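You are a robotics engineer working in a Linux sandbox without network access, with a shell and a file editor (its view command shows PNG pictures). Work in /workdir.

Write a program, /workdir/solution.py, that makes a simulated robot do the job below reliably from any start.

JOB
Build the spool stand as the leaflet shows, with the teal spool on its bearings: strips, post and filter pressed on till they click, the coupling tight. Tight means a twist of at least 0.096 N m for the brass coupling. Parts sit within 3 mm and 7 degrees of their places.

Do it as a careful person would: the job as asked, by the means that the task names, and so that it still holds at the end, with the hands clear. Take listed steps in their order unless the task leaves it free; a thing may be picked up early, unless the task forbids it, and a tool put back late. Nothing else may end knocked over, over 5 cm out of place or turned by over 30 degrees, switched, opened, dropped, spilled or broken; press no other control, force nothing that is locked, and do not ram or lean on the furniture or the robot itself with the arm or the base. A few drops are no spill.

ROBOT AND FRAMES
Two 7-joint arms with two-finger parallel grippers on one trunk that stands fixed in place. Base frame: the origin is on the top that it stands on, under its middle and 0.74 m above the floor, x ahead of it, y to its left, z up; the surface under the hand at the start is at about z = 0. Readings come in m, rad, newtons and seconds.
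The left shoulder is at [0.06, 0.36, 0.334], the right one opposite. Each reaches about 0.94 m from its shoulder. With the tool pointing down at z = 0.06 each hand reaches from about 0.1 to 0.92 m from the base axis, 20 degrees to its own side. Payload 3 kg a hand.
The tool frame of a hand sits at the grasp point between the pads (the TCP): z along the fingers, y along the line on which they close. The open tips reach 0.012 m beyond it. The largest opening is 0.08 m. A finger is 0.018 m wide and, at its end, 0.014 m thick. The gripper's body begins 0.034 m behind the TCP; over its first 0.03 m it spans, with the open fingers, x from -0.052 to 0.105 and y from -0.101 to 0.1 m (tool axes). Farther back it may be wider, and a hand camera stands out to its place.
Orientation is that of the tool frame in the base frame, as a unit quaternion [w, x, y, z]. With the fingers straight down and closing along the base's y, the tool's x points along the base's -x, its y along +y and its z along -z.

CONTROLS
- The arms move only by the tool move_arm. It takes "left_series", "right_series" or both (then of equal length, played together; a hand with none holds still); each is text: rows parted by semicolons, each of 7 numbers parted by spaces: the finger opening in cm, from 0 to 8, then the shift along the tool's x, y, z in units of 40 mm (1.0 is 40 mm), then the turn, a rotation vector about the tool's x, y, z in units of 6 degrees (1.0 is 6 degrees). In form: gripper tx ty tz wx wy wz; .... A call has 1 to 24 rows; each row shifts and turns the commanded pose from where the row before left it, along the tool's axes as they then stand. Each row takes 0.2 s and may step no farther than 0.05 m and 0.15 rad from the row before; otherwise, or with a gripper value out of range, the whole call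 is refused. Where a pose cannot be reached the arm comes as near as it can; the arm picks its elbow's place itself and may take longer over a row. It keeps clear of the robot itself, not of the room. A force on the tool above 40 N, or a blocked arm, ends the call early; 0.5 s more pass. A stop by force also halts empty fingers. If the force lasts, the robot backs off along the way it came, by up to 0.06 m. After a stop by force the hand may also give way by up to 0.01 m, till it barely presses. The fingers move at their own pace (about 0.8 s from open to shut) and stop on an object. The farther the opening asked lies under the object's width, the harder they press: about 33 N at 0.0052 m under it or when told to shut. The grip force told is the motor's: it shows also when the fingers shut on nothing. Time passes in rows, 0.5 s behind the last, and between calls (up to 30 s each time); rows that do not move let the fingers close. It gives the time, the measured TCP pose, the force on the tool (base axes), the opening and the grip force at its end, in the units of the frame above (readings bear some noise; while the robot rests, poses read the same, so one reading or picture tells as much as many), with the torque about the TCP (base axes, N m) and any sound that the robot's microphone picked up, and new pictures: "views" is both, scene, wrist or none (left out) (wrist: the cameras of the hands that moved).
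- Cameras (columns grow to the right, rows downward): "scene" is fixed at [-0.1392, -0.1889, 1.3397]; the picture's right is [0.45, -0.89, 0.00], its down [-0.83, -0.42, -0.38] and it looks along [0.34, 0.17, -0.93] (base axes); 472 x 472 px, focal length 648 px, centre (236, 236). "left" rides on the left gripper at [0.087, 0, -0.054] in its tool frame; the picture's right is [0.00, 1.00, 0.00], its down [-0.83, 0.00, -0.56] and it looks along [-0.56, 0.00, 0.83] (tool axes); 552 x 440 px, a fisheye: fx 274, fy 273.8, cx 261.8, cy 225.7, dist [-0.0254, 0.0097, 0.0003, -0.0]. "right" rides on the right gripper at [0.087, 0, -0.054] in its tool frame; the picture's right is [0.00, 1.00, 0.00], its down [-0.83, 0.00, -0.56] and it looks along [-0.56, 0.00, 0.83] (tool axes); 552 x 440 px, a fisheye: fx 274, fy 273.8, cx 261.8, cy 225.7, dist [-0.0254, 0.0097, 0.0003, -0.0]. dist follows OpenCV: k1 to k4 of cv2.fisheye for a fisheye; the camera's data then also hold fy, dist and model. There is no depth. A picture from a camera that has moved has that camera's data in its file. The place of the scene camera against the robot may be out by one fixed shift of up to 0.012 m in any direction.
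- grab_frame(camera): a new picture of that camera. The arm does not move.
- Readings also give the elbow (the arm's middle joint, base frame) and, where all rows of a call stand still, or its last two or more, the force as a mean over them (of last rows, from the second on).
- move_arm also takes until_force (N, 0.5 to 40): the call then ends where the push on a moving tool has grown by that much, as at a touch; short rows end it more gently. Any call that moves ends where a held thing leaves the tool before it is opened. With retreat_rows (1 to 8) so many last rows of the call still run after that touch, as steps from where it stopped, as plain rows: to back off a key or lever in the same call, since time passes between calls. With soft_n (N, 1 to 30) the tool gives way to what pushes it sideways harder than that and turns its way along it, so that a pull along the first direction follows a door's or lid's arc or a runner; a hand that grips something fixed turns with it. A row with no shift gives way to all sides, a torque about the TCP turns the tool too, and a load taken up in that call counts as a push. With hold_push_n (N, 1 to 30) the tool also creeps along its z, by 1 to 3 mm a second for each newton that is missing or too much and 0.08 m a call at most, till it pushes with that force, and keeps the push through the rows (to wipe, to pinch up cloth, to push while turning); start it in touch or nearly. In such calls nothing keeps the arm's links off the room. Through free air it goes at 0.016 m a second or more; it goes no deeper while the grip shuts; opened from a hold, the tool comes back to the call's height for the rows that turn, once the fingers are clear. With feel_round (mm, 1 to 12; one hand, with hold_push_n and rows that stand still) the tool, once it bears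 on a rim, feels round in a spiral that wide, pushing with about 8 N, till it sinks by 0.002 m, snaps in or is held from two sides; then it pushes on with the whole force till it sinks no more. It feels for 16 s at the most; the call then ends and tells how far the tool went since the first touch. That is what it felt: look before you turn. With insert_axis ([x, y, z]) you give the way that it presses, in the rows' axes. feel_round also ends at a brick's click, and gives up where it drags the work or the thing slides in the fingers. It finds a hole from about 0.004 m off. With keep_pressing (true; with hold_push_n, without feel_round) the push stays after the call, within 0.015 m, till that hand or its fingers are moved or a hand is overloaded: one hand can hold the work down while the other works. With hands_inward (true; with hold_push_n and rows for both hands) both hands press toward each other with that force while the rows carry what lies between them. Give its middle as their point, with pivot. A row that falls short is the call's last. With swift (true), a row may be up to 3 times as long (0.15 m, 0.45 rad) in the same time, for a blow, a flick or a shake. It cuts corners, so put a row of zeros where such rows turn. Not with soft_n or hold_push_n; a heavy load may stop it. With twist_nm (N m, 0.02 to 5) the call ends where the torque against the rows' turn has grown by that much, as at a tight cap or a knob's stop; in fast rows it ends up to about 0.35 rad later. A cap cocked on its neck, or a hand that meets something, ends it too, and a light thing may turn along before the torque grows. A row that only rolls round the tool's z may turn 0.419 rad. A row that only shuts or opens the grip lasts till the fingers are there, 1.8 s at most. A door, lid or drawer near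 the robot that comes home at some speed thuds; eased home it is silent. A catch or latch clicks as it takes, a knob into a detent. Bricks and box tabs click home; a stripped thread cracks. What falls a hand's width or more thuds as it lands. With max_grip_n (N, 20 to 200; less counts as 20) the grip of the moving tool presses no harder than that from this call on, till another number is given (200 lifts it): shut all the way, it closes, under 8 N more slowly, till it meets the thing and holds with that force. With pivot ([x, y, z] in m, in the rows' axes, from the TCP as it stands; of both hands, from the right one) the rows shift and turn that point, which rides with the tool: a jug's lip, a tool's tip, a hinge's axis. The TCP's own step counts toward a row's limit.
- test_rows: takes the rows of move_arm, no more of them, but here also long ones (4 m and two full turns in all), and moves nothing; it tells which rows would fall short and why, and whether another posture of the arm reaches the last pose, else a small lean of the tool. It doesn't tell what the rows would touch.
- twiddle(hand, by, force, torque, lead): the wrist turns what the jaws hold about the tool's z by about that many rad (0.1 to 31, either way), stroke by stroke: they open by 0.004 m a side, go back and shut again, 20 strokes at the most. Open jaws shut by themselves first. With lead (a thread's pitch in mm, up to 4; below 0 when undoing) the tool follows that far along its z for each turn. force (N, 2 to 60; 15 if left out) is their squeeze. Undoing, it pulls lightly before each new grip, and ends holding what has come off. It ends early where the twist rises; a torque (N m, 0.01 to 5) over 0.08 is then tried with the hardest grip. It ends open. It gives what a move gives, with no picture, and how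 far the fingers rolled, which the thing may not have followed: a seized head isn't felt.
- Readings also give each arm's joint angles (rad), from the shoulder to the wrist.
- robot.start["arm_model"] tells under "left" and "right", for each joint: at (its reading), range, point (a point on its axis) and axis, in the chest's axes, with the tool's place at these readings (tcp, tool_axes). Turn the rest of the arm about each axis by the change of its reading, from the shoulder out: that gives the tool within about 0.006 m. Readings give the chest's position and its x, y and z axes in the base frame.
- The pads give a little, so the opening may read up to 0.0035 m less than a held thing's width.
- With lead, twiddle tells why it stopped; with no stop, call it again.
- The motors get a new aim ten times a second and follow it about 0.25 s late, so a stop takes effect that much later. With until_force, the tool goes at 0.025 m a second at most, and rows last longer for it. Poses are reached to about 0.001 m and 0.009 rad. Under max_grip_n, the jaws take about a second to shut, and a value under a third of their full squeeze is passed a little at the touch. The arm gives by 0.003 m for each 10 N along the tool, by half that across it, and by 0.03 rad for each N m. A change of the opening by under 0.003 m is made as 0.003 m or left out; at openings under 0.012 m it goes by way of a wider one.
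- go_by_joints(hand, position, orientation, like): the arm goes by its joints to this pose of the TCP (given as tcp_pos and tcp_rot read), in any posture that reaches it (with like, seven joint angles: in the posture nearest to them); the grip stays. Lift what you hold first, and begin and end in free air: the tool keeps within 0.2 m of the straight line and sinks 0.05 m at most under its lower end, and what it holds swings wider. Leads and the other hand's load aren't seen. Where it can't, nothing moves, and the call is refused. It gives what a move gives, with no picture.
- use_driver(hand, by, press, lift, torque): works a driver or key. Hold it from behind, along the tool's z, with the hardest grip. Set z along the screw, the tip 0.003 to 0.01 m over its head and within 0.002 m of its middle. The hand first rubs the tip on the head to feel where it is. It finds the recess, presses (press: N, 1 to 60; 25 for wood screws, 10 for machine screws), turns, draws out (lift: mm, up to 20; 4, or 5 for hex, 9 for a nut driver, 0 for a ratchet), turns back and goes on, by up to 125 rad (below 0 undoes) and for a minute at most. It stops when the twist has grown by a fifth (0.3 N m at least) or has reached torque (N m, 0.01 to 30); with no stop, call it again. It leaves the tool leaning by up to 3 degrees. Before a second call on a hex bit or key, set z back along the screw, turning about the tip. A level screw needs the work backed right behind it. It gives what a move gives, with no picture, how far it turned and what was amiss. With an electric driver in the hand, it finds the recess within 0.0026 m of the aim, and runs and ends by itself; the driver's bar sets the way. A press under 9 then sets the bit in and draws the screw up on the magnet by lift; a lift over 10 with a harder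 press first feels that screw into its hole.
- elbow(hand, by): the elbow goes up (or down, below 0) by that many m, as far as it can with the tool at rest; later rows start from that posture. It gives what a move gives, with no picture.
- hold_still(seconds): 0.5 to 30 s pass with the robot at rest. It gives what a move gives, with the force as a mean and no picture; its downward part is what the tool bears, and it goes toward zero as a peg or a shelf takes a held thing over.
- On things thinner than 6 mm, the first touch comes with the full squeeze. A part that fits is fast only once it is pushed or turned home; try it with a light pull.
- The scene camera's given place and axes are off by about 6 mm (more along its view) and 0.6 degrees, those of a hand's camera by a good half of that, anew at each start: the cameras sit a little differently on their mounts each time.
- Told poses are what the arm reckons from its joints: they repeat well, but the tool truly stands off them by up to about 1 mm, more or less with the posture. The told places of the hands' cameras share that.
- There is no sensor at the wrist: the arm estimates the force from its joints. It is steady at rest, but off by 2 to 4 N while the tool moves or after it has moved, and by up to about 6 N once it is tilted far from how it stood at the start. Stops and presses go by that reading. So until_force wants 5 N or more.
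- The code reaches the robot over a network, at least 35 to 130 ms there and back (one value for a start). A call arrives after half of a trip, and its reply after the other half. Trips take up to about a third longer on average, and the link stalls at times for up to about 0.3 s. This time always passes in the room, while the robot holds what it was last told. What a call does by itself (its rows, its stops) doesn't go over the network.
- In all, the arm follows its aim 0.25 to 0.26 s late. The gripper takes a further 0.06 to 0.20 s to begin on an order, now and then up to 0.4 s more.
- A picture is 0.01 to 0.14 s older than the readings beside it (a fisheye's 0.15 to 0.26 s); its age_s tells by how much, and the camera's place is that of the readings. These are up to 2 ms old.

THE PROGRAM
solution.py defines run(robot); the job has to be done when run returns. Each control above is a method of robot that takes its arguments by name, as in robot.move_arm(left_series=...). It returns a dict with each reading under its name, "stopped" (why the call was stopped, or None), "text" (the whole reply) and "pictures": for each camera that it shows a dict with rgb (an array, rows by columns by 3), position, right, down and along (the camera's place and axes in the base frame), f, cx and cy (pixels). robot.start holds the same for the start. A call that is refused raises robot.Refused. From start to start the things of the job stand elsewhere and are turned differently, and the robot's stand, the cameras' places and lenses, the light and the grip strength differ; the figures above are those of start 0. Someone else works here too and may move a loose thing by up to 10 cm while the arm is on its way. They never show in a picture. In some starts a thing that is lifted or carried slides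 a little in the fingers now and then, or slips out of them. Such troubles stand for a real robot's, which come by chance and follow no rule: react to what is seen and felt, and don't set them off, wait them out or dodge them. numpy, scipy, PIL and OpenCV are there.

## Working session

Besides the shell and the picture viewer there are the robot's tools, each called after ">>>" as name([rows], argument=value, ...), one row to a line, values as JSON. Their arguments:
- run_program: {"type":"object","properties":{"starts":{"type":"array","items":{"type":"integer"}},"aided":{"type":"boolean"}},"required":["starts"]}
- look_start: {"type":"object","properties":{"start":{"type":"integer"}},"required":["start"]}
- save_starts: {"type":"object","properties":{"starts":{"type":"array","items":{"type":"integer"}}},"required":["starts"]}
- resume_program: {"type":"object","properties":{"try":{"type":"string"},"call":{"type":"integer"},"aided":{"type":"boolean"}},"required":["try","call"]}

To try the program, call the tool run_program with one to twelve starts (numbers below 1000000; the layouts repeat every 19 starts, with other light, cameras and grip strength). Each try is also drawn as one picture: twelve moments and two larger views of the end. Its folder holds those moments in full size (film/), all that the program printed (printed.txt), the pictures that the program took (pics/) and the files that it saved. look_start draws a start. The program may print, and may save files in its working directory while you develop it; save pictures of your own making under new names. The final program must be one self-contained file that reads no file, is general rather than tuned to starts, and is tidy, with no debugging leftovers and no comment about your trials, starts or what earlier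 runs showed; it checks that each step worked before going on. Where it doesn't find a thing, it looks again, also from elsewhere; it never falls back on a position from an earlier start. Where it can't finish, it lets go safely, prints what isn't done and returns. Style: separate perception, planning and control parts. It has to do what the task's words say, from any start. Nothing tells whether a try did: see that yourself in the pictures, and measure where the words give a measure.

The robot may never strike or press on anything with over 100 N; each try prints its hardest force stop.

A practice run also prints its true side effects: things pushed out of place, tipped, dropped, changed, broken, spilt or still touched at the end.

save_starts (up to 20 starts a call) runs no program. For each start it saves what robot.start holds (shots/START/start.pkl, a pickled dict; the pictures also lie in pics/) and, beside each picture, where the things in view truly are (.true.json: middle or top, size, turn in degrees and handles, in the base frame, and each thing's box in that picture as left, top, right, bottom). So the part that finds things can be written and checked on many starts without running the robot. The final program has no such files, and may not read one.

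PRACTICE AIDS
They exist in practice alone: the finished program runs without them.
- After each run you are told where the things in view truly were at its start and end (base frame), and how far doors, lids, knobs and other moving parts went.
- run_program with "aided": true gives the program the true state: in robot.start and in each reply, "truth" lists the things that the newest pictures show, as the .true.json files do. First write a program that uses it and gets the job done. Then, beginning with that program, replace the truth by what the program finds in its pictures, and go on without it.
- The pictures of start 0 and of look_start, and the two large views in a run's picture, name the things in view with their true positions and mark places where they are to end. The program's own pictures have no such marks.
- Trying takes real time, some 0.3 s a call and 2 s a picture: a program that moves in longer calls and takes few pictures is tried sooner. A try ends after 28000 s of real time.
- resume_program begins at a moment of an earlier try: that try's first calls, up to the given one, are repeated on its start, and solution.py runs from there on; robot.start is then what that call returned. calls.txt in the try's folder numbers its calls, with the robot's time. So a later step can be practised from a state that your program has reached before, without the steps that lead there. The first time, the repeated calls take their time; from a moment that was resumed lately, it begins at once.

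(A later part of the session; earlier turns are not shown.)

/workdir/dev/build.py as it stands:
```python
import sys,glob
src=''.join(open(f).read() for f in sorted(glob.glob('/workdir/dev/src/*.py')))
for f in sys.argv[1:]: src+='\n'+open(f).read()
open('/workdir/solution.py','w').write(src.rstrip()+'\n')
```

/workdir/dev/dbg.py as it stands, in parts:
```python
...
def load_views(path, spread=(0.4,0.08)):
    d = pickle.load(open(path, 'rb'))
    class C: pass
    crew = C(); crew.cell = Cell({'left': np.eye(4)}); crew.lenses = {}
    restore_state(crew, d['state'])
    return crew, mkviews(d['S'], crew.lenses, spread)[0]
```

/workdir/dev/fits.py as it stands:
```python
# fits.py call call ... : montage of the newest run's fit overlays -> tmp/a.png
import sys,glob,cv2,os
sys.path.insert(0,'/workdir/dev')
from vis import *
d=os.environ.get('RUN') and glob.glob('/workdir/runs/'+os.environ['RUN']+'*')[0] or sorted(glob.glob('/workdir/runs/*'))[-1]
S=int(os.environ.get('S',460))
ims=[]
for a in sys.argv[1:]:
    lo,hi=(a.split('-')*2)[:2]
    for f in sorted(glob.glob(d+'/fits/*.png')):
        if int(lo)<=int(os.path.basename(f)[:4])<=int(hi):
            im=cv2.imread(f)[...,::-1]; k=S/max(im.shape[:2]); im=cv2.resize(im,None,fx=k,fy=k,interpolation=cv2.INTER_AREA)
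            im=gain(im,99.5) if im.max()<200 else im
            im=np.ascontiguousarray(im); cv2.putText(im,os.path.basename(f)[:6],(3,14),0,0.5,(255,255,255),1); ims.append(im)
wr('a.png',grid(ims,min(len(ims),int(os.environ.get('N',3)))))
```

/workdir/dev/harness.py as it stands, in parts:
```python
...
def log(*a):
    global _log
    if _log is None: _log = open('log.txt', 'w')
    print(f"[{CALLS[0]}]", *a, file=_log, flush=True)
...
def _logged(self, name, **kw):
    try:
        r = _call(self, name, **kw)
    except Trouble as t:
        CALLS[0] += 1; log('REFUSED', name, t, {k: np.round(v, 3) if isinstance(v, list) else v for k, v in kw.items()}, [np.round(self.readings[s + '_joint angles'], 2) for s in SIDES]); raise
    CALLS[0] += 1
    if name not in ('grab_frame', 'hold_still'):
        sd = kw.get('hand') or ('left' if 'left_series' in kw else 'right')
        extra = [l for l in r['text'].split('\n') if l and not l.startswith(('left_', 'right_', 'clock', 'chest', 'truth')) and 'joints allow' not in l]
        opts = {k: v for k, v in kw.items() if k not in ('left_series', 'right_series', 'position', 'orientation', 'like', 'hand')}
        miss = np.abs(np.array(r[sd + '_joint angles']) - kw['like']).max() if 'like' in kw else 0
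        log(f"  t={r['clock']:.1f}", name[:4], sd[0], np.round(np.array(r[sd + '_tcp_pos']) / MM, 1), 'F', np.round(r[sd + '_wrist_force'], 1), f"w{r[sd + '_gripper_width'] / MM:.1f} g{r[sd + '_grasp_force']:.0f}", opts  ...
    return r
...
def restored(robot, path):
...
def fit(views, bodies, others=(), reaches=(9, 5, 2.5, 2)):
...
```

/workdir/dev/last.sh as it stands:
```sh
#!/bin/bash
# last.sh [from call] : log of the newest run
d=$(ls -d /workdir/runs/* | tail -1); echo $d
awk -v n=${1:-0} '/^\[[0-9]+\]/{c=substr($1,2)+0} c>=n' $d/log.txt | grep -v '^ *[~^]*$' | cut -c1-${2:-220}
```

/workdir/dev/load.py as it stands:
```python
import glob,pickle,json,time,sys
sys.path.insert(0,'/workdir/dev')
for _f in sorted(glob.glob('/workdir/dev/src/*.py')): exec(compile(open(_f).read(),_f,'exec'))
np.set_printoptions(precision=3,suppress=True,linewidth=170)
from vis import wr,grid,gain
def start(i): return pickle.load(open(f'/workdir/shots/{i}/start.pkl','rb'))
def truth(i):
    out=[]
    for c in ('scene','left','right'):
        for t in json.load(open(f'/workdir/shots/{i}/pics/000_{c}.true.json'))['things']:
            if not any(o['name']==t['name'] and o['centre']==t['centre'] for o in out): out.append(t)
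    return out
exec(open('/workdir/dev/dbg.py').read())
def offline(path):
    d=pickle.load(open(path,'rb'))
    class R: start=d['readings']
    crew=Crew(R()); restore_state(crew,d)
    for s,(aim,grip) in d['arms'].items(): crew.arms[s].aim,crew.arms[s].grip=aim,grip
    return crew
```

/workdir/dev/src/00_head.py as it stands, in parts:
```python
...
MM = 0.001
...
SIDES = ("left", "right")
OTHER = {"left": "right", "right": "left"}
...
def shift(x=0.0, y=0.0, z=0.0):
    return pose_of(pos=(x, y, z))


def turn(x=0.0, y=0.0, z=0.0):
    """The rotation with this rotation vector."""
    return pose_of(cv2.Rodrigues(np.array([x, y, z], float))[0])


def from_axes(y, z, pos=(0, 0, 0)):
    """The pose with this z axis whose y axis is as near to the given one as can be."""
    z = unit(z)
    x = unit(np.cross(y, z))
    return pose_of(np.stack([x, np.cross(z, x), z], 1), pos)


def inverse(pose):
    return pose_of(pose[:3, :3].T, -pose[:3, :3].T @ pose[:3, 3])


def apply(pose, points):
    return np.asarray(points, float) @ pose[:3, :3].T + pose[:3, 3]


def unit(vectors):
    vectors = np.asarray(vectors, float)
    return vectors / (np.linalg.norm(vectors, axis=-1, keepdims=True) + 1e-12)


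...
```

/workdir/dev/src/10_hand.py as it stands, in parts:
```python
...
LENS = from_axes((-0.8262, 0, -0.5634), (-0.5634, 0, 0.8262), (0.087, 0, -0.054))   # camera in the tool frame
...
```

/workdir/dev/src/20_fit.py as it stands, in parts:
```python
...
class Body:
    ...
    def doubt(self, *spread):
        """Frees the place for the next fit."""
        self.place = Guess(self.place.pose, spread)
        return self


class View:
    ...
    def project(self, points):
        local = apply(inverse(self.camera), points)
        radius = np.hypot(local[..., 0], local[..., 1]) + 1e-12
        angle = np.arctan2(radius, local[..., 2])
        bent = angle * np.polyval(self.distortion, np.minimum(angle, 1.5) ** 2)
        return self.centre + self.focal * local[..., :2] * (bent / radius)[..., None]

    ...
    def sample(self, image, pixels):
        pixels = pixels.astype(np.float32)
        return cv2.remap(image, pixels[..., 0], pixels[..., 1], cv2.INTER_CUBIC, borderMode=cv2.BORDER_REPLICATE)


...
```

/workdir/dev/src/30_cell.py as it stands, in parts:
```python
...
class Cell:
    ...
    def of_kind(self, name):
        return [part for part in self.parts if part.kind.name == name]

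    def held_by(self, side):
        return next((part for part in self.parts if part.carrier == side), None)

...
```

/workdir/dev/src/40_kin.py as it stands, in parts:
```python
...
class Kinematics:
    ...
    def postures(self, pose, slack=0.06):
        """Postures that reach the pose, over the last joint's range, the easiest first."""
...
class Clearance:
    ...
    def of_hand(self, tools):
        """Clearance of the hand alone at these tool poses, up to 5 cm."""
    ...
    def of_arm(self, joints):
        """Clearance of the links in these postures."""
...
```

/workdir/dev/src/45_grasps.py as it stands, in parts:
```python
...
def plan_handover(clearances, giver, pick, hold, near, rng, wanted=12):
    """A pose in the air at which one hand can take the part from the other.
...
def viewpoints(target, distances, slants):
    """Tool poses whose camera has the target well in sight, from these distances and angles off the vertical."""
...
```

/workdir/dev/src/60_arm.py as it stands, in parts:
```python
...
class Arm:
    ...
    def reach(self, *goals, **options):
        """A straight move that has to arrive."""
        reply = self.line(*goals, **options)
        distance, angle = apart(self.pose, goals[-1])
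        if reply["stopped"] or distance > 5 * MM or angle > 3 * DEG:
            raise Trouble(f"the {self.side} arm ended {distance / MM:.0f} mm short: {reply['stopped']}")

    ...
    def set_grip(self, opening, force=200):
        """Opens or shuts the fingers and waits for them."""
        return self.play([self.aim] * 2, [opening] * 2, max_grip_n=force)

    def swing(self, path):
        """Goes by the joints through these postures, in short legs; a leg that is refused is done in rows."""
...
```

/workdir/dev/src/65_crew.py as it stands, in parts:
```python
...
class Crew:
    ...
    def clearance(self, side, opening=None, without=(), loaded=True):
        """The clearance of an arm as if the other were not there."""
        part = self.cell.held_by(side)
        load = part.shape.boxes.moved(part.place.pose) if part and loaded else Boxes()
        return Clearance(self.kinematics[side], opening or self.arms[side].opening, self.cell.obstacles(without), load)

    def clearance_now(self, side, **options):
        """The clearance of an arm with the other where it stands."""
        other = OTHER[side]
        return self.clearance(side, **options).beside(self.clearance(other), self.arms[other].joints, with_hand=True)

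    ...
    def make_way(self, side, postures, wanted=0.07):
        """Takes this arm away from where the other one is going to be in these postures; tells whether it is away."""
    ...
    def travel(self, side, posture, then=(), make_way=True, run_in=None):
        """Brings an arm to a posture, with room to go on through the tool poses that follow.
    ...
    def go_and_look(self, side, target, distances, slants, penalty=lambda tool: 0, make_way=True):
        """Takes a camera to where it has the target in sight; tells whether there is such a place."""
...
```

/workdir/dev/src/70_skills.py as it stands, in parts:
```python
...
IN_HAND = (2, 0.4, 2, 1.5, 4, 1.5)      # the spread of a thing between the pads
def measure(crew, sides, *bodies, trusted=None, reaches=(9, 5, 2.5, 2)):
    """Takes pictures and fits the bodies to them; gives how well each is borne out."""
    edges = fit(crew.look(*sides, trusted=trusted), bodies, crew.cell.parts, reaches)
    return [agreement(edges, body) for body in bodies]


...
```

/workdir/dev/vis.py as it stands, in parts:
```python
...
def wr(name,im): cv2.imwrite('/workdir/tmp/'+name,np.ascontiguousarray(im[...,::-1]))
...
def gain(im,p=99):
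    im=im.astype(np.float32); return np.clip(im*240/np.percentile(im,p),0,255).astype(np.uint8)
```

>>> resume_program(try="018_start15", call=228, aided=true)

```text
start 15: the program ran to its end; ended at 586 s after 258 calls; force stops 0; side effects: rs cheek is still touched; picture: runs/022_start15/film.png
truly, at the start (base frame, m): white stand base middle [0.246, 0.004, 0.007], turned 96.0 degrees; blue side frame middle [0.435, -0.091, 0.012], turned -44.0 degrees; blue side frame middle [0.308, 0.157, 0.012], turned -87.0 degrees; ball bearing middle [0.189, -0.129, 0.015], turned -73.0 degrees; ball bearing middle [0.229, -0.117, 0.015], turned -73.0 degrees; ball bearing middle [0.27, -0.105, 0.015], turned -73.0 degrees; ball bearing middle [0.31, -0.093, 0.015], turned -73.0 degrees; teal filament spool middle [0.333, -0.261, 0.084], turned -10.0 degrees; yellow cover strip middle [0.381, 0.131, 0.005], turned -88.0 degrees; yellow cover strip middle [0.467, 0.1, 0.005], turned -76.0 degrees; blue guide post middle [0.238, 0.302, 0.01], turned -96.0 degrees; brass coupling middle [0.461, 0.241, 0.009], turned 46.0 degrees; pink dust filter middle [0.23, 0.144, 0.011], turned 8.0 degrees; leaflet middle [0.62, -0.055, 0.133], turned -91.0 degrees; blue radio module middle [0.425, -0.395, 0.007], turned -90.0 degrees; green motor driver middle [0.415, -0.45, 0.011], turned -90.0 degrees
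truly, at the end (base frame, m): white stand base middle [0.246, 0.003, 0.007], turned 96.0 degrees; blue side frame middle [0.274, -0.019, 0.027], turned 6.0 degrees; blue side frame middle [0.269, 0.031, 0.027], turned -174.0 degrees; ball bearing middle [0.319, -0.017, 0.038], turned -175.0 degrees; ball bearing middle [0.23, -0.025, 0.038], turned -171.0 degrees; ball bearing middle [0.224, 0.029, 0.037], turned 0.0 degrees; ball bearing middle [0.314, 0.038, 0.037], turned -174.0 degrees; teal filament spool middle [0.333, -0.261, 0.084], turned -10.0 degrees; yellow cover strip middle [0.266, 0.052, 0.093], turned -174.0 degrees; yellow cover strip middle [0.467, 0.1, 0.005], turned -76.0 degrees; blue guide post middle [0.238, 0.302, 0.01], turned -96.0 degrees; brass coupling middle [0.461, 0.241, 0.009], turned 46.0 degrees; pink dust filter middle [0.23, 0.144, 0.011], turned 8.0 degrees; grey bearing holder middle [0.249, -0.111, 0.008], turned -73.0 degrees; grey spool chock middle [0.333, -0.261, 0.011], turned -100.0 degrees; leaflet middle [0.62, -0.055, 0.133], turned -91.0 degrees
ck b0-1 308
ck b11 378
ck b1-1 440
ck s1 486
```

```bash
cd /workdir; dev/last.sh 0 170 | grep -E "RESULT|left to|rror|Trouble|REFU|CHECK|stopped"
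```

```text
[237] left to go [  -0.03    0.20  -15.64] r[ 0.42  0.26 -0.2 ]
[238] left to go [  -0.11    0.55  -10.12] r[ 0.42  0.26 -0.2 ]
[240] RESULT pushed 0.2543146736500878
[241] left to go [   1.17    0.32    1.28] r[ 0.64  0.27 -0.19]
[301] left to go [   0.22   -0.14  -15.70] r[-0.36 -0.08 -0.17]
[302] left to go [   0.42    0.05   -9.24] r[-0.36 -0.08 -0.17]
[304] RESULT pushed 0.4387680872731797
[305] left to go [  -0.19   -0.40    0.27] r[-1.59 -0.3  -0.31]
[308] CHECKPOINT b0-1
[353] REFUSED go_by_joints go_by_joints was refused: it found no way there; nothing moved {'hand': 'left', 'position': array([0.315, 0.191, 0.152]), 'orientation': array(
[355] REFUSED go_by_joints go_by_joints was refused: it found no way there; nothing moved {'hand': 'left', 'position': array([0.377, 0.289, 0.146]), 'orientation': array(
[357] REFUSED go_by_joints go_by_joints was refused: it found no way there; nothing moved {'hand': 'left', 'position': array([0.436, 0.347, 0.167]), 'orientation': array(
[371] left to go [   0.21   -0.31  -15.91] r[ 0.03 -0.01  0.01]
[372] left to go [  -0.32    0.04   -8.82] r[ 0.03 -0.01  0.01]
[374] RESULT pushed -1.1729126456959906
[375] left to go [   1.69   -0.42    0.83] r[-1.34 -0.09 -0.06]
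[378] CHECKPOINT b11
[433] left to go [   0.03   -0.02  -15.82] r[-0.32  0.21 -0.13]
[434] left to go [   0.02   -0.02   -9.18] r[-0.41  0.22 -0.06]
[436] RESULT pushed 0.0034732084541325824
[437] left to go [  -0.55   -0.04    0.77] r[-0.75  0.44 -0.03]
[440] CHECKPOINT b1-1
[486] CHECKPOINT s1
```

```bash
cd /workdir; dev/last.sh 441 150 | grep -E "fit|tools"; N=2 S=620 python3 dev/fits.py 462-480; ls runs/022_start15/fits | tail -12
```

```text
[447]    fit strip 0.98 n106 [ 0.1  -1.98 -0.65]mm [ 0.03  0.   -0.05]deg
[450]    fit strip 1.00 n106 [-0.1  -0.62  0.26]mm [-0.   -0.   -0.03]deg
[456]    fit strip 1.00 n76 [-0.49  0.35 -0.13]mm [-0.05 -0.06 -0.48]deg
[469]    fit strip 1.00 n161 [ 1.43  0.25 -1.06]mm [-0.27  0.05 -0.24]deg
[469]    tools l[ 0.05  0.16 -0.35]mm [ 0.09 -0.09  0.09]deg
[473]    fit strip 0.99 n161 [ 0.29  0.02 -0.18]mm [-0.04  0.06  0.27]deg
[473]    tools l[-0.05  0.17 -0.58]mm [ 0.08 -0.07  0.08]deg
[481]    fit strip 1.00 n131 [-0.34  0.09  0.12]mm [ 0.3  -0.59  0.15]deg
[481]    tools l[-0.24  0.66 -0.53]mm [ 0.03  0.   -0.01]deg
0450_left.png
0456_left.pkl
0456_left.png
0469_left.png
0469_right.pkl
0469_right.png
0473_left.png
0473_right.pkl
0473_right.png
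0481_left.png
0481_right.pkl
0481_right.png
```

View /workdir/tmp/a.png

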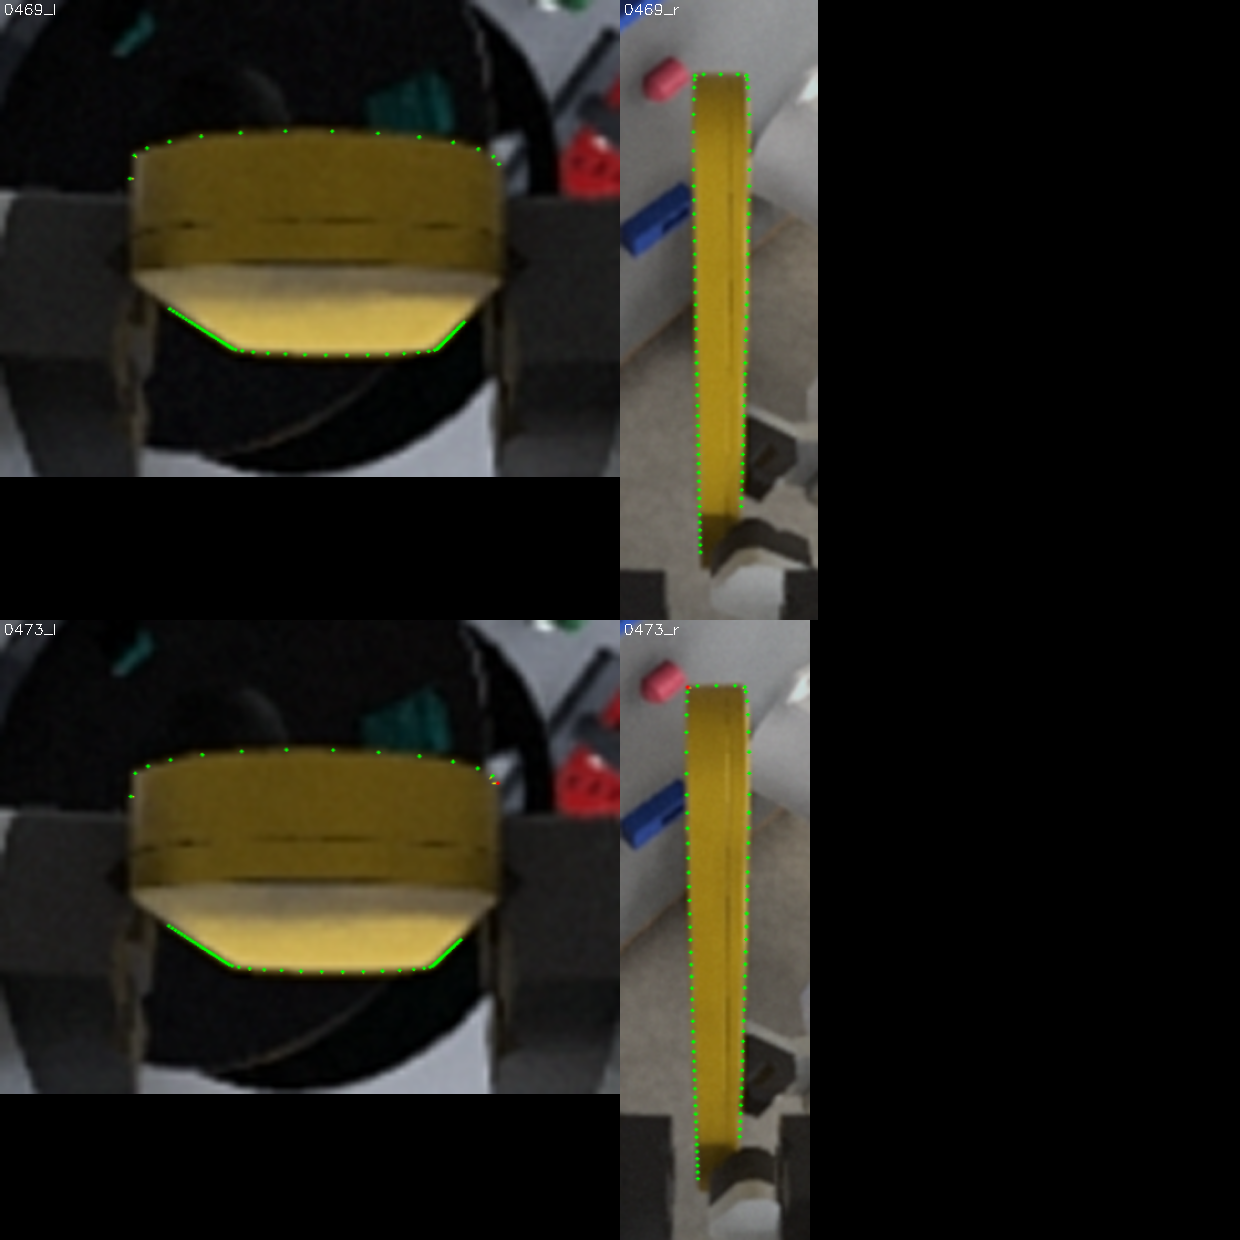

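```bash
cd /workdir; cat > dev/x1.py <<'EOF'
@guarded
def run(robot, box):
    crew = box['crew'] = restored(robot, '/workdir/runs/022_start15/ck_s1.pkl')
    cell = crew.cell; base = cell.of_kind('base')[0]; F = cell.of_kind('frame')
    side = 'right'; part = cell.held_by(side); arm = crew.arms[side]
    arm.reach(shift(z=0.08) @ arm.aim)
    pose = arm.pose @ part.place.pose
    arm.reach(shift(0.36, 0.03, 0.2) @ turn(z=np.pi) @ shift(*-arm.aim[:3, 3]) @ arm.aim if False else arm.aim)
    for sl in ((60, 70), (45, 50)):
        pose = arm.pose @ part.place.pose
        pen = lambda tool: 10 * unit((tool @ LENS)[:3, 3] - pose[:3, 3]) @ pose[:3, 2] + 20 * np.linalg.norm((tool @ LENS)[:3, 3] - pose[:3, 3])
        log(crew.go_and_look('left', pose[:3, 3], (0.11, 0.14, 0.18), sl, pen, make_way=False))
        measure(crew, SIDES, part.doubt(*IN_HAND), trusted=side)
EOF
python3 dev/build.py dev/harness.py dev/xlib.py dev/x1.py; python3 -c "
exec(open('dev/load.py').read())
crew=offline('runs/022_start15/ck_s1.pkl'); print([ (s,crew.cell.held_by(s) is not None) for s in SIDES]); p=crew.cell.held_by('right'); print(crew.arms['right'].pose@p.place.pose, crew.arms['right'].joints)"
```

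```text
[('left', False), ('right', True)]
[[-0.995  0.002 -0.099  0.267]
 [-0.099 -0.011  0.995  0.048]
 [ 0.001  1.     0.011  0.093]
 [ 0.     0.     0.     1.   ]] [ 0.946  0.164  0.15   2.539 -0.016  0.433  1.005]
```

```bash
cd /workdir; python3 - <<'EOF'
p='dev/x1.py'; s=open(p).read()
a=s.index("    arm.reach(shift(0.36"); b=s.index("    for sl")
s=s[:a]+"    crew.make_way('left', [arm.joints], 0.2)\n    arm.swing([arm.joints - (0, 0, 0, 0, 0, 0, 3.14)])\n"+s[b:]
open(p,'w').write(s)
EOF
python3 dev/build.py dev/harness.py dev/xlib.py dev/x1.py
```

```text
(no output)
```

>>> resume_program(try="022_start15", call=486, aided=true)

```text
refused: call: 1 to 483 in that try
```

```bash
cd /workdir; dev/last.sh 0 150 | grep -E "fit|tools|rror|Trou"; N=2 S=620 python3 dev/fits.py 486-600
```

```text
[231]    fit bearing 0.96 n48 [-0.07  0.03  0.04]mm [ 0.02 -0.02  0.04]deg
[231]    fit base 0.99 n143 [ 1.4  -0.01 -0.05]mm [-0.03 -0.03 -0.36]deg
[231]    fit frame 0.48 n44 [-0.02 -0.04  0.02]mm [-0.06 -0.6  -0.02]deg
[231]    fit frame 0.59 n27 [-0.03 -0.    0.04]mm [-0.09  0.87 -0.01]deg
[240]    fit base 0.86 n71 [-1.23 -0.38 -0.02]mm [-0.  0. -0.]deg
[240]    fit frame 0.62 n55 [-0.04  0.02  0.01]mm [-0.05 -0.37 -0.02]deg
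[240]    fit frame 0.00 n0 [-0.03 -0.    0.04]mm [-0.09  0.87 -0.01]deg
[254]    fit bearing 1.00 n48 [-0.63 -0.62 -0.18]mm [ 0.    0.   -0.66]deg
[257]    fit bearing 1.00 n48 [ 0.35  0.2  -0.22]mm [0.   0.   0.64]deg
[263]    fit bearing 0.90 n48 [-0.01  0.16  0.45]mm [ 0.45  1.04 -0.01]deg
[275]    fit bearing 0.98 n92 [ 1.01  0.13 -0.73]mm [-0.52  0.8   0.02]deg
[275]    tools l[ 0.53  0.43 -0.04]mm [ 0.   -0.01  0.  ]deg
[279]    fit bearing 0.96 n92 [ 0.43  0.05 -0.32]mm [-0.26  0.18  0.01]deg
[279]    tools l[1.22 0.1  0.24]mm [ 0.   -0.01  0.  ]deg
[287]    fit bearing 0.99 n95 [-0.37 -0.06 -0.05]mm [0.13 0.51 0.22]deg
[287]    tools l[ 0.85 -0.03  0.35]mm [-0.   -0.    0.01]deg
[295]    fit bearing 1.00 n46 [-0.07 -0.04  0.17]mm [-0.03 -0.29 -0.04]deg
[295]    fit base 1.00 n146 [0.87 0.1  0.14]mm [-0.05  0.02  0.08]deg
[295]    fit frame 0.45 n38 [-0.02  0.02  0.  ]mm [ 0.   -0.05  0.  ]deg
[295]    fit frame 0.86 n28 [-0.02  0.01  0.05]mm [0.1  0.99 0.01]deg
[304]    fit base 0.89 n28 [ 0.53 -0.62  0.02]mm [ 0.   -0.    0.19]deg
[304]    fit frame 0.80 n46 [-0.03 -0.03  0.04]mm [-0.06 -1.21  0.01]deg
[304]    fit frame 0.00 n0 [-0.02  0.01  0.05]mm [0.1  0.99 0.01]deg
[319]    fit bearing 1.00 n48 [ 0.33 -0.38 -0.14]mm [-0.   -0.    0.32]deg
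[322]    fit bearing 0.98 n48 [-0.47  0.41 -0.2 ]mm [-0.   -0.01 -0.78]deg
[328]    fit bearing 0.73 n48 [-0.27  0.03 -0.04]mm [ 0.17  0.54 -0.  ]deg
[340]    fit bearing 0.98 n92 [ 0.15  0.11 -0.02]mm [-0.26  0.38  0.  ]deg
[340]    tools l[-0.58  0.21  0.21]mm [0.   0.01 0.  ]deg
[344]    fit bearing 0.99 n94 [-0.14  0.05  0.13]mm [-0.33  0.3   0.01]deg
[344]    tools l[-0.95  0.58  0.41]mm [0.   0.01 0.  ]deg
[352]    fit bearing 0.98 n92 [-0.16  0.09 -0.31]mm [ 0.09 -1.34  0.27]deg
[352]    tools l[-0.72  0.53  0.45]mm [0.01 0.   0.01]deg
[367]    fit bearing 0.87 n47 [-0.06 -0.06  0.17]mm [-0.01 -0.91 -0.05]deg
[367]    fit base 0.99 n143 [-0.3   0.24  0.32]mm [ 0.03  0.02 -0.47]deg
[367]    fit frame 0.57 n14 [0.01 0.   0.01]mm [ 0.02 -0.1  -0.  ]deg
[367]    fit frame 0.51 n39 [0.03 0.03 0.01]mm [ 0.02 -0.43 -0.01]deg
[374]    fit base 0.72 n100 [ 1.62 -1.12  0.04]mm [0.  0.  0.1]deg
[374]    fit frame 0.91 n23 [0.01 0.01 0.04]mm [ 0.02 -0.88 -0.  ]deg
[374]    fit frame 0.72 n36 [ 0.05 -0.02  0.03]mm [ 0.09  0.94 -0.03]deg
[388]    fit bearing 1.00 n48 [-0.39 -0.49 -0.11]mm [-0.  -0.   0.3]deg
[391]    fit bearing 0.98 n48 [ 0.05 -0.01 -0.19]mm [-0.   -0.   -0.02]deg
[397]    fit bearing 0.94 n48 [-0.68  0.14  0.08]mm [ 0.34  0.42 -0.  ]deg
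[409]    fit bearing 0.95 n94 [ 1.1  -0.   -0.67]mm [-0.85  1.21  0.02]deg
[409]    tools l[ 0.79  0.38 -0.01]mm [ 0.   -0.01  0.  ]deg
[413]    fit bearing 0.96 n93 [ 0.26  0.04 -0.22]mm [-0.57  0.33  0.02]deg
[413]    tools l[ 1.02 -0.08  0.08]mm [ 0.   -0.01  0.  ]deg
[421]    fit bearing 1.00 n96 [-0.53  0.01 -0.09]mm [0.13 0.23 0.34]deg
[421]    tools l[ 0.64 -0.11 -0.12]mm [-0.   -0.01  0.01]deg
[430]    fit bearing 0.94 n48 [-0.17 -0.02  0.04]mm [-0.01 -0.6  -0.03]deg
[430]    fit base 0.99 n133 [-1.39  1.11 -0.51]mm [0.03 0.04 0.13]deg
[430]    fit frame 0.28 n25 [0.01 0.01 0.  ]mm [-0.01 -0.13  0.01]deg
[430]    fit frame 0.61 n33 [ 0.04 -0.05  0.  ]mm [-0.01 -0.23  0.01]deg
[436]    fit base 0.77 n132 [-0.38 -0.06  0.02]mm [ 0.   0.  -0.2]deg
[436]    fit frame 0.23 n22 [0.   0.   0.02]mm [-0.02 -0.48  0.  ]deg
[436]    fit frame 0.53 n32 [-0.02 -0.03  0.01]mm [-0.03  0.12 -0.01]deg
[447]    fit strip 0.98 n106 [ 0.1  -1.98 -0.65]mm [ 0.03  0.   -0.05]deg
[450]    fit strip 1.00 n106 [-0.1  -0.62  0.26]mm [-0.   -0.   -0.03]deg
[456]    fit strip 1.00 n76 [-0.49  0.35 -0.13]mm [-0.05 -0.06 -0.48]deg
[469]    fit strip 1.00 n161 [ 1.43  0.25 -1.06]mm [-0.27  0.05 -0.24]deg
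[469]    tools l[ 0.05  0.16 -0.35]mm [ 0.09 -0.09  0.09]deg
[473]    fit strip 0.99 n161 [ 0.29  0.02 -0.18]mm [-0.04  0.06  0.27]deg
[473]    tools l[-0.05  0.17 -0.58]mm [ 0.08 -0.07  0.08]deg
[481]    fit strip 1.00 n131 [-0.34  0.09  0.12]mm [ 0.3  -0.59  0.15]deg
[481]    tools l[-0.24  0.66 -0.53]mm [ 0.03  0.   -0.01]degTraceback (most recent call last):
  File "/workdir/dev/fits.py", line 15, in <module>
    wr('a.png',grid(ims,min(len(ims),int(os.environ.get('N',3)))))
               ~~~~^^^^^^^^^^^^^^^^^^^^^^^^^^^^^^^^^^^^^^^^^^^^^^
  File "/workdir/dev/vis.py", line 22, in grid
    h=max(i.shape[0] for i in ims); w=max(i.shape[1] for i in ims)
ValueError: max() iterable argument is empty
```

View /workdir/tmp/a.png

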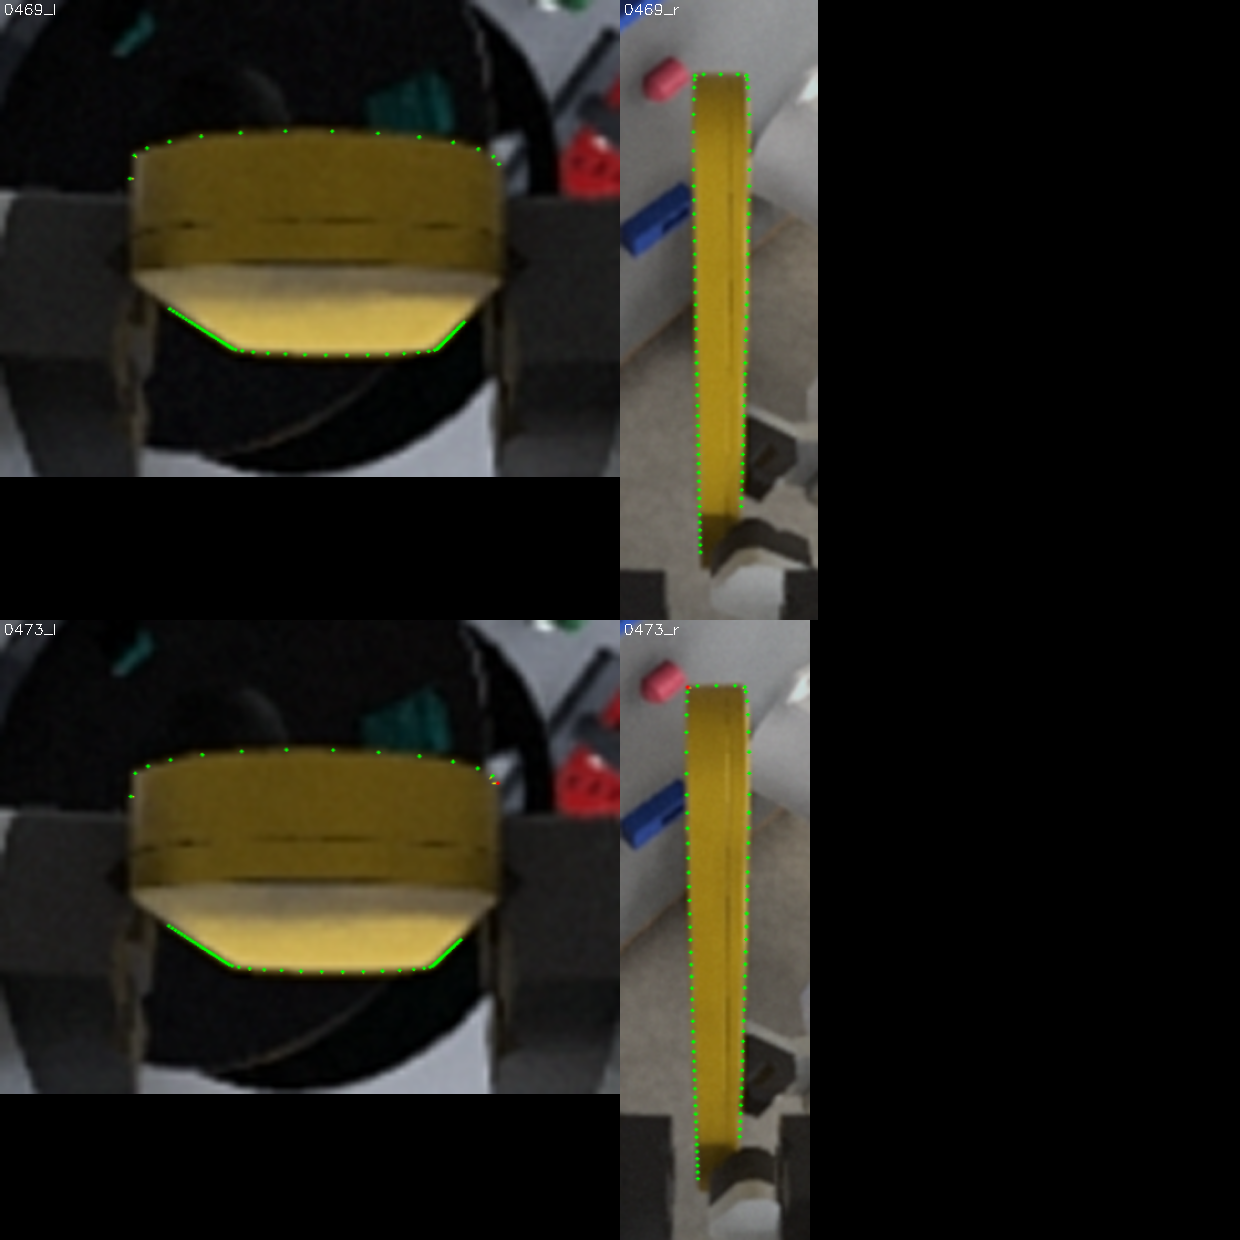

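```bash
cd /workdir; sed -i "s/CALLS\[0\] += 1; log('REFUSED'/log('REFUSED'/" dev/harness.py; python3 - <<'EOF'
import pickle
p='runs/022_start15/ck_s1.pkl'; d=pickle.load(open(p,'rb')); d['calls']=483; pickle.dump(d,open(p,'wb'))
EOF
python3 dev/build.py dev/harness.py dev/xlib.py dev/x1.py; grep REFUSED runs/022_start15/log.txt | cut -c60-500
```

```text
nd no way there; nothing moved {'hand': 'left', 'position': array([0.315, 0.191, 0.152]), 'orientation': array([-0.396,  0.834, -0.32 ,  0.211]), 'like': array([ 0.141, -0.261,  0.887,  2.917, -1.025,  0.877, -2.006])} [array([ 0.38, -0.38,  0.65,  2.78, -1.51,  0.52, -2.57]), array([ 0.57,  0.41,  0.03,  1.92,  0.67,  1.56, -2.67])]
nd no way there; nothing moved {'hand': 'left', 'position': array([0.377, 0.289, 0.146]), 'orientation': array([-0.513,  0.77 , -0.304,  0.225]), 'like': array([-0.55 , -0.11 ,  1.299,  2.917, -1.48 ,  1.09 , -1.817])} [array([ 0.32, -0.22,  0.69,  2.91, -1.08,  0.92, -1.97]), array([ 0.57,  0.41,  0.03,  1.92,  0.67,  1.56, -2.67])]
nd no way there; nothing moved {'hand': 'left', 'position': array([0.436, 0.347, 0.167]), 'orientation': array([-0.54 ,  0.731, -0.27 ,  0.318]), 'like': array([-1.242,  0.04 ,  1.711,  2.917, -1.936,  1.302, -1.628])} [array([ 0.13, -0.04,  0.6 ,  2.92, -1.52,  1.17, -1.81]), array([ 0.57,  0.41,  0.03,  1.92,  0.67,  1.56, -2.67])]
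```

>>> resume_program(try="022_start15", call=483, aided=true)

```text
start 15: the program ran to its end; ended at 596 s after 9 calls; force stops 0; side effects: rs cheek is still touched; picture: runs/023_start15/film.png
truly, at the start (base frame, m): white stand base middle [0.246, 0.004, 0.007], turned 96.0 degrees; blue side frame middle [0.435, -0.091, 0.012], turned -44.0 degrees; blue side frame middle [0.308, 0.157, 0.012], turned -87.0 degrees; ball bearing middle [0.189, -0.129, 0.015], turned -73.0 degrees; ball bearing middle [0.229, -0.117, 0.015], turned -73.0 degrees; ball bearing middle [0.27, -0.105, 0.015], turned -73.0 degrees; ball bearing middle [0.31, -0.093, 0.015], turned -73.0 degrees; teal filament spool middle [0.333, -0.261, 0.084], turned -10.0 degrees; yellow cover strip middle [0.381, 0.131, 0.005], turned -88.0 degrees; yellow cover strip middle [0.467, 0.1, 0.005], turned -76.0 degrees; blue guide post middle [0.238, 0.302, 0.01], turned -96.0 degrees; brass coupling middle [0.461, 0.241, 0.009], turned 46.0 degrees; pink dust filter middle [0.23, 0.144, 0.011], turned 8.0 degrees; leaflet middle [0.62, -0.055, 0.133], turned -91.0 degrees; blue radio module middle [0.425, -0.395, 0.007], turned -90.0 degrees; green motor driver middle [0.415, -0.45, 0.011], turned -90.0 degrees
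truly, at the end (base frame, m): white stand base middle [0.246, 0.005, 0.007], turned 96.0 degrees; blue side frame middle [0.274, -0.017, 0.027], turned 6.0 degrees; blue side frame middle [0.269, 0.033, 0.027], turned -174.0 degrees; ball bearing middle [0.32, -0.017, 0.037], turned -178.0 degrees; ball bearing middle [0.23, -0.025, 0.037], turned -177.0 degrees; ball bearing middle [0.224, 0.03, 0.037], turned 0.0 degrees; ball bearing middle [0.313, 0.04, 0.037], turned -174.0 degrees; teal filament spool middle [0.333, -0.261, 0.084], turned -10.0 degrees; yellow cover strip middle [0.265, 0.053, 0.172], turned 6.0 degrees; yellow cover strip middle [0.467, 0.1, 0.005], turned -76.0 degrees; blue guide post middle [0.238, 0.302, 0.01], turned -96.0 degrees; brass coupling middle [0.461, 0.241, 0.009], turned 46.0 degrees; pink dust filter middle [0.23, 0.144, 0.011], turned 8.0 degrees; grey bearing holder middle [0.249, -0.111, 0.008], turned -73.0 degrees; grey spool chock middle [0.333, -0.261, 0.011], turned -100.0 degrees; leaflet middle [0.62, -0.055, 0.133], turned -91.0 degrees
```

```bash
cd /workdir; dev/last.sh 484 150 | grep -E "fit|tools|rror|Trou"; N=2 S=620 python3 dev/fits.py 484-600
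```

```text
[489]    fit strip 1.00 n50 [-0.32 -0.02  1.17]mm [-0.02 -0.6  -0.26]deg
[489]    tools l[0. 0. 0.]mm [0. 0. 0.]deg
[492]    fit strip 1.00 n50 [-0.08  0.01  0.16]mm [-0.07 -0.17 -0.  ]deg
[492]    tools l[0. 0. 0.]mm [0. 0. 0.]deg
```

```bash
cd /workdir; dev/last.sh 484 150; cat > /tmp/a.py <<'EOF'
exec(open('dev/load.py').read())
d=pickle.load(open('runs/023_start15/fits/0492_right.pkl','rb'))['state']; pickle.dump(d,open('/tmp/s.pkl','wb'))
crew=offline('/tmp/s.pkl'); p=crew.cell.held_by('right'); pose=crew.arms['right'].pose@p.place.pose
cl=crew.clearance_now('left')
T=np.array(list(viewpoints(pose[:3,3],(0.11,0.14,0.18),(45,50,60,70)))); print(len(T),(cl.of_hand(T)>0.01).sum())
T=T[cl.of_hand(T)>0.01]
for t in T[::6]:
    P=cl.kinematics.postures(t,0.15); print(len(P), cl.of_arm(P).max() if len(P) else '', end='; ')
EOF
python3 /tmp/a.py
```

```text
/workdir/runs/023_start15
[484]   t=587.2 move r [266.2  52.1 194.1] F [-1.1  0.1  1. ] w7.9 g38   
[485]   t=590.2 go_b r [265.9  52.4 194.1] F [-0.5  0.3  1.4] w7.9 g38   
[486]   t=593.1 go_b r [265.6  52.8 193.9] F [-0.8  0.5  0.5] w7.9 g39   
[486] False
[489]    fit strip 1.00 n50 [-0.32 -0.02  1.17]mm [-0.02 -0.6  -0.26]deg
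[489]    tools l[0. 0. 0.]mm [0. 0. 0.]deg
[489] False
[492]    fit strip 1.00 n50 [-0.08  0.01  0.16]mm [-0.07 -0.17 -0.  ]deg
[492]    tools l[0. 0. 0.]mm [0. 0. 0.]deg
432 0
```

```bash
cd /workdir; cat >> dev/xlib.py <<'EOF'
def peek(crew, holder, part, cam):
    """cam: camera pose in the part's frame."""
    class G: pass
    a, b = G(), G(); a.pose = inverse(part.place.pose); b.pose = cam @ inverse(LENS)
    o = OTHER[holder]
    plan = plan_handover({holder: crew.clearance(holder), o: crew.clearance(o)}, holder, a, b, np.array([0.36, 0, 0.26]), crew.rng, 3)
    if not plan: return log('no peek')
    crew.travel(holder, plan[2], run_in=(0, 0, 0)); crew.travel(o, plan[3], make_way=False, run_in=(0, 0, 0))
    crew.arms[o].reach(plan[1] @ b.pose)
    measure(crew, SIDES, part.doubt(*IN_HAND), trusted=holder)
    crew.arms[o].reach(plan[1] @ b.pose @ shift(z=-0.06))
EOF
cat > dev/x1.py <<'EOF'
@guarded
def run(robot, box):
    crew = box['crew'] = restored(robot, '/workdir/runs/022_start15/ck_s1.pkl')
    cell = crew.cell; base = cell.of_kind('base')[0]; F = cell.of_kind('frame')
    side = 'right'; part = cell.held_by(side); arm = crew.arms[side]
    crew.arms['left'].set_grip(0.08)
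    for x in (0.045, -0.045):
        peek(crew, side, part, from_axes(-Y, Z, (x, -0.005, -0.125)))
EOF
python3 dev/build.py dev/harness.py dev/xlib.py dev/x1.py
```

```text
(no output)
```

>>> resume_program(try="022_start15", call=483, aided=true)

```text
start 15: the program ran to its end; ended at 621 s after 24 calls; force stops 0; side effects: rs cheek is still touched; picture: runs/024_start15/film.png
truly, at the start (base frame, m): white stand base middle [0.246, 0.004, 0.007], turned 96.0 degrees; blue side frame middle [0.435, -0.091, 0.012], turned -44.0 degrees; blue side frame middle [0.308, 0.157, 0.012], turned -87.0 degrees; ball bearing middle [0.189, -0.129, 0.015], turned -73.0 degrees; ball bearing middle [0.229, -0.117, 0.015], turned -73.0 degrees; ball bearing middle [0.27, -0.105, 0.015], turned -73.0 degrees; ball bearing middle [0.31, -0.093, 0.015], turned -73.0 degrees; teal filament spool middle [0.333, -0.261, 0.084], turned -10.0 degrees; yellow cover strip middle [0.381, 0.131, 0.005], turned -88.0 degrees; yellow cover strip middle [0.467, 0.1, 0.005], turned -76.0 degrees; blue guide post middle [0.238, 0.302, 0.01], turned -96.0 degrees; brass coupling middle [0.461, 0.241, 0.009], turned 46.0 degrees; pink dust filter middle [0.23, 0.144, 0.011], turned 8.0 degrees; leaflet middle [0.62, -0.055, 0.133], turned -91.0 degrees; blue radio module middle [0.425, -0.395, 0.007], turned -90.0 degrees; green motor driver middle [0.415, -0.45, 0.011], turned -90.0 degrees
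truly, at the end (base frame, m): white stand base middle [0.246, 0.005, 0.007], turned 96.0 degrees; blue side frame middle [0.274, -0.017, 0.027], turned 6.0 degrees; blue side frame middle [0.269, 0.033, 0.027], turned -174.0 degrees; ball bearing middle [0.32, -0.017, 0.037], turned -178.0 degrees; ball bearing middle [0.23, -0.025, 0.037], turned -177.0 degrees; ball bearing middle [0.313, 0.04, 0.037], turned -174.0 degrees; teal filament spool middle [0.333, -0.261, 0.084], turned -10.0 degrees; yellow cover strip middle [0.338, 0.116, 0.305], turned -22.0 degrees; yellow cover strip middle [0.467, 0.1, 0.005], turned -76.0 degrees; blue guide post middle [0.238, 0.302, 0.01], turned -96.0 degrees; brass coupling middle [0.461, 0.241, 0.009], turned 46.0 degrees; pink dust filter middle [0.23, 0.144, 0.011], turned 8.0 degrees; grey bearing holder middle [0.249, -0.111, 0.008], turned -73.0 degrees; leaflet middle [0.62, -0.055, 0.133], turned -91.0 degrees
```

```bash
cd /workdir; dev/last.sh 484 150 | grep -E "fit|tools|rror|Trou|peek"; ls runs/024*/fits
```

```text
[494]    fit strip 0.96 n140 [ 0.1  -0.06  0.43]mm [ 0.7   0.41 -0.33]deg
[494]    tools l[ 0.68  0.62 -0.32]mm [ 0.01 -0.01  0.02]deg
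[506]    fit strip 0.98 n139 [-0.11 -0.08  0.54]mm [-0.08  0.04  0.07]deg
[506]    tools l[ 0.51  1.33 -0.16]mm [0.02 0.01 0.02]deg
0494_left.png
0494_right.pkl
0494_right.png
0506_left.png
0506_right.pkl
0506_right.png
```

```bash
cd /workdir; cat > /tmp/a.py <<'EOF'
exec(open('dev/load.py').read())
ims=[]
def face(v,pose,x0,x1,y0,y1,z=0,k=10):
    xs=np.arange(x0,x1,1/k)+.5/k; ys=np.arange(y1,y0,-1/k)-.5/k
    P=np.stack(np.broadcast_arrays(xs[None],ys[:,None],z),-1)*MM
    return v.sample(np.ascontiguousarray(v.picture),v.project(apply(pose,P)))
for n,x in (('0494',45),('0506',-45)):
    crew,V=load_views(f'runs/024_start15/fits/{n}_right.pkl',(1,.1))
    S=pickle.load(open(f'runs/024_start15/fits/{n}_right.pkl','rb'))['S']
    p=crew.cell.held_by('right'); V[0].picture=S[0]['pic']['rgb']; fit(V[:1],[p.doubt(2,2)],())
    im=gain(face(V[0],p.pose(V[0].tools),-62,62,-17,17),99.5)
    ims.append(im)
    z=np.ascontiguousarray(gain(face(V[0],p.pose(V[0].tools),x-15,x+15,-15,15,0,20),99.5))
    for r in (3.8,5,7): cv2.ellipse(z,(300,300),(int(r*20),int(r*20)),0,0,60,(0,255,0),1)
    ims.append(z)
wr('a.png',np.vstack([ims[0],np.pad(np.hstack([ims[1],ims[3]]),((0,0),(0,40),(0,0)))]))
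EOF
python3 /tmp/a.py
```

```text
(no output)
```

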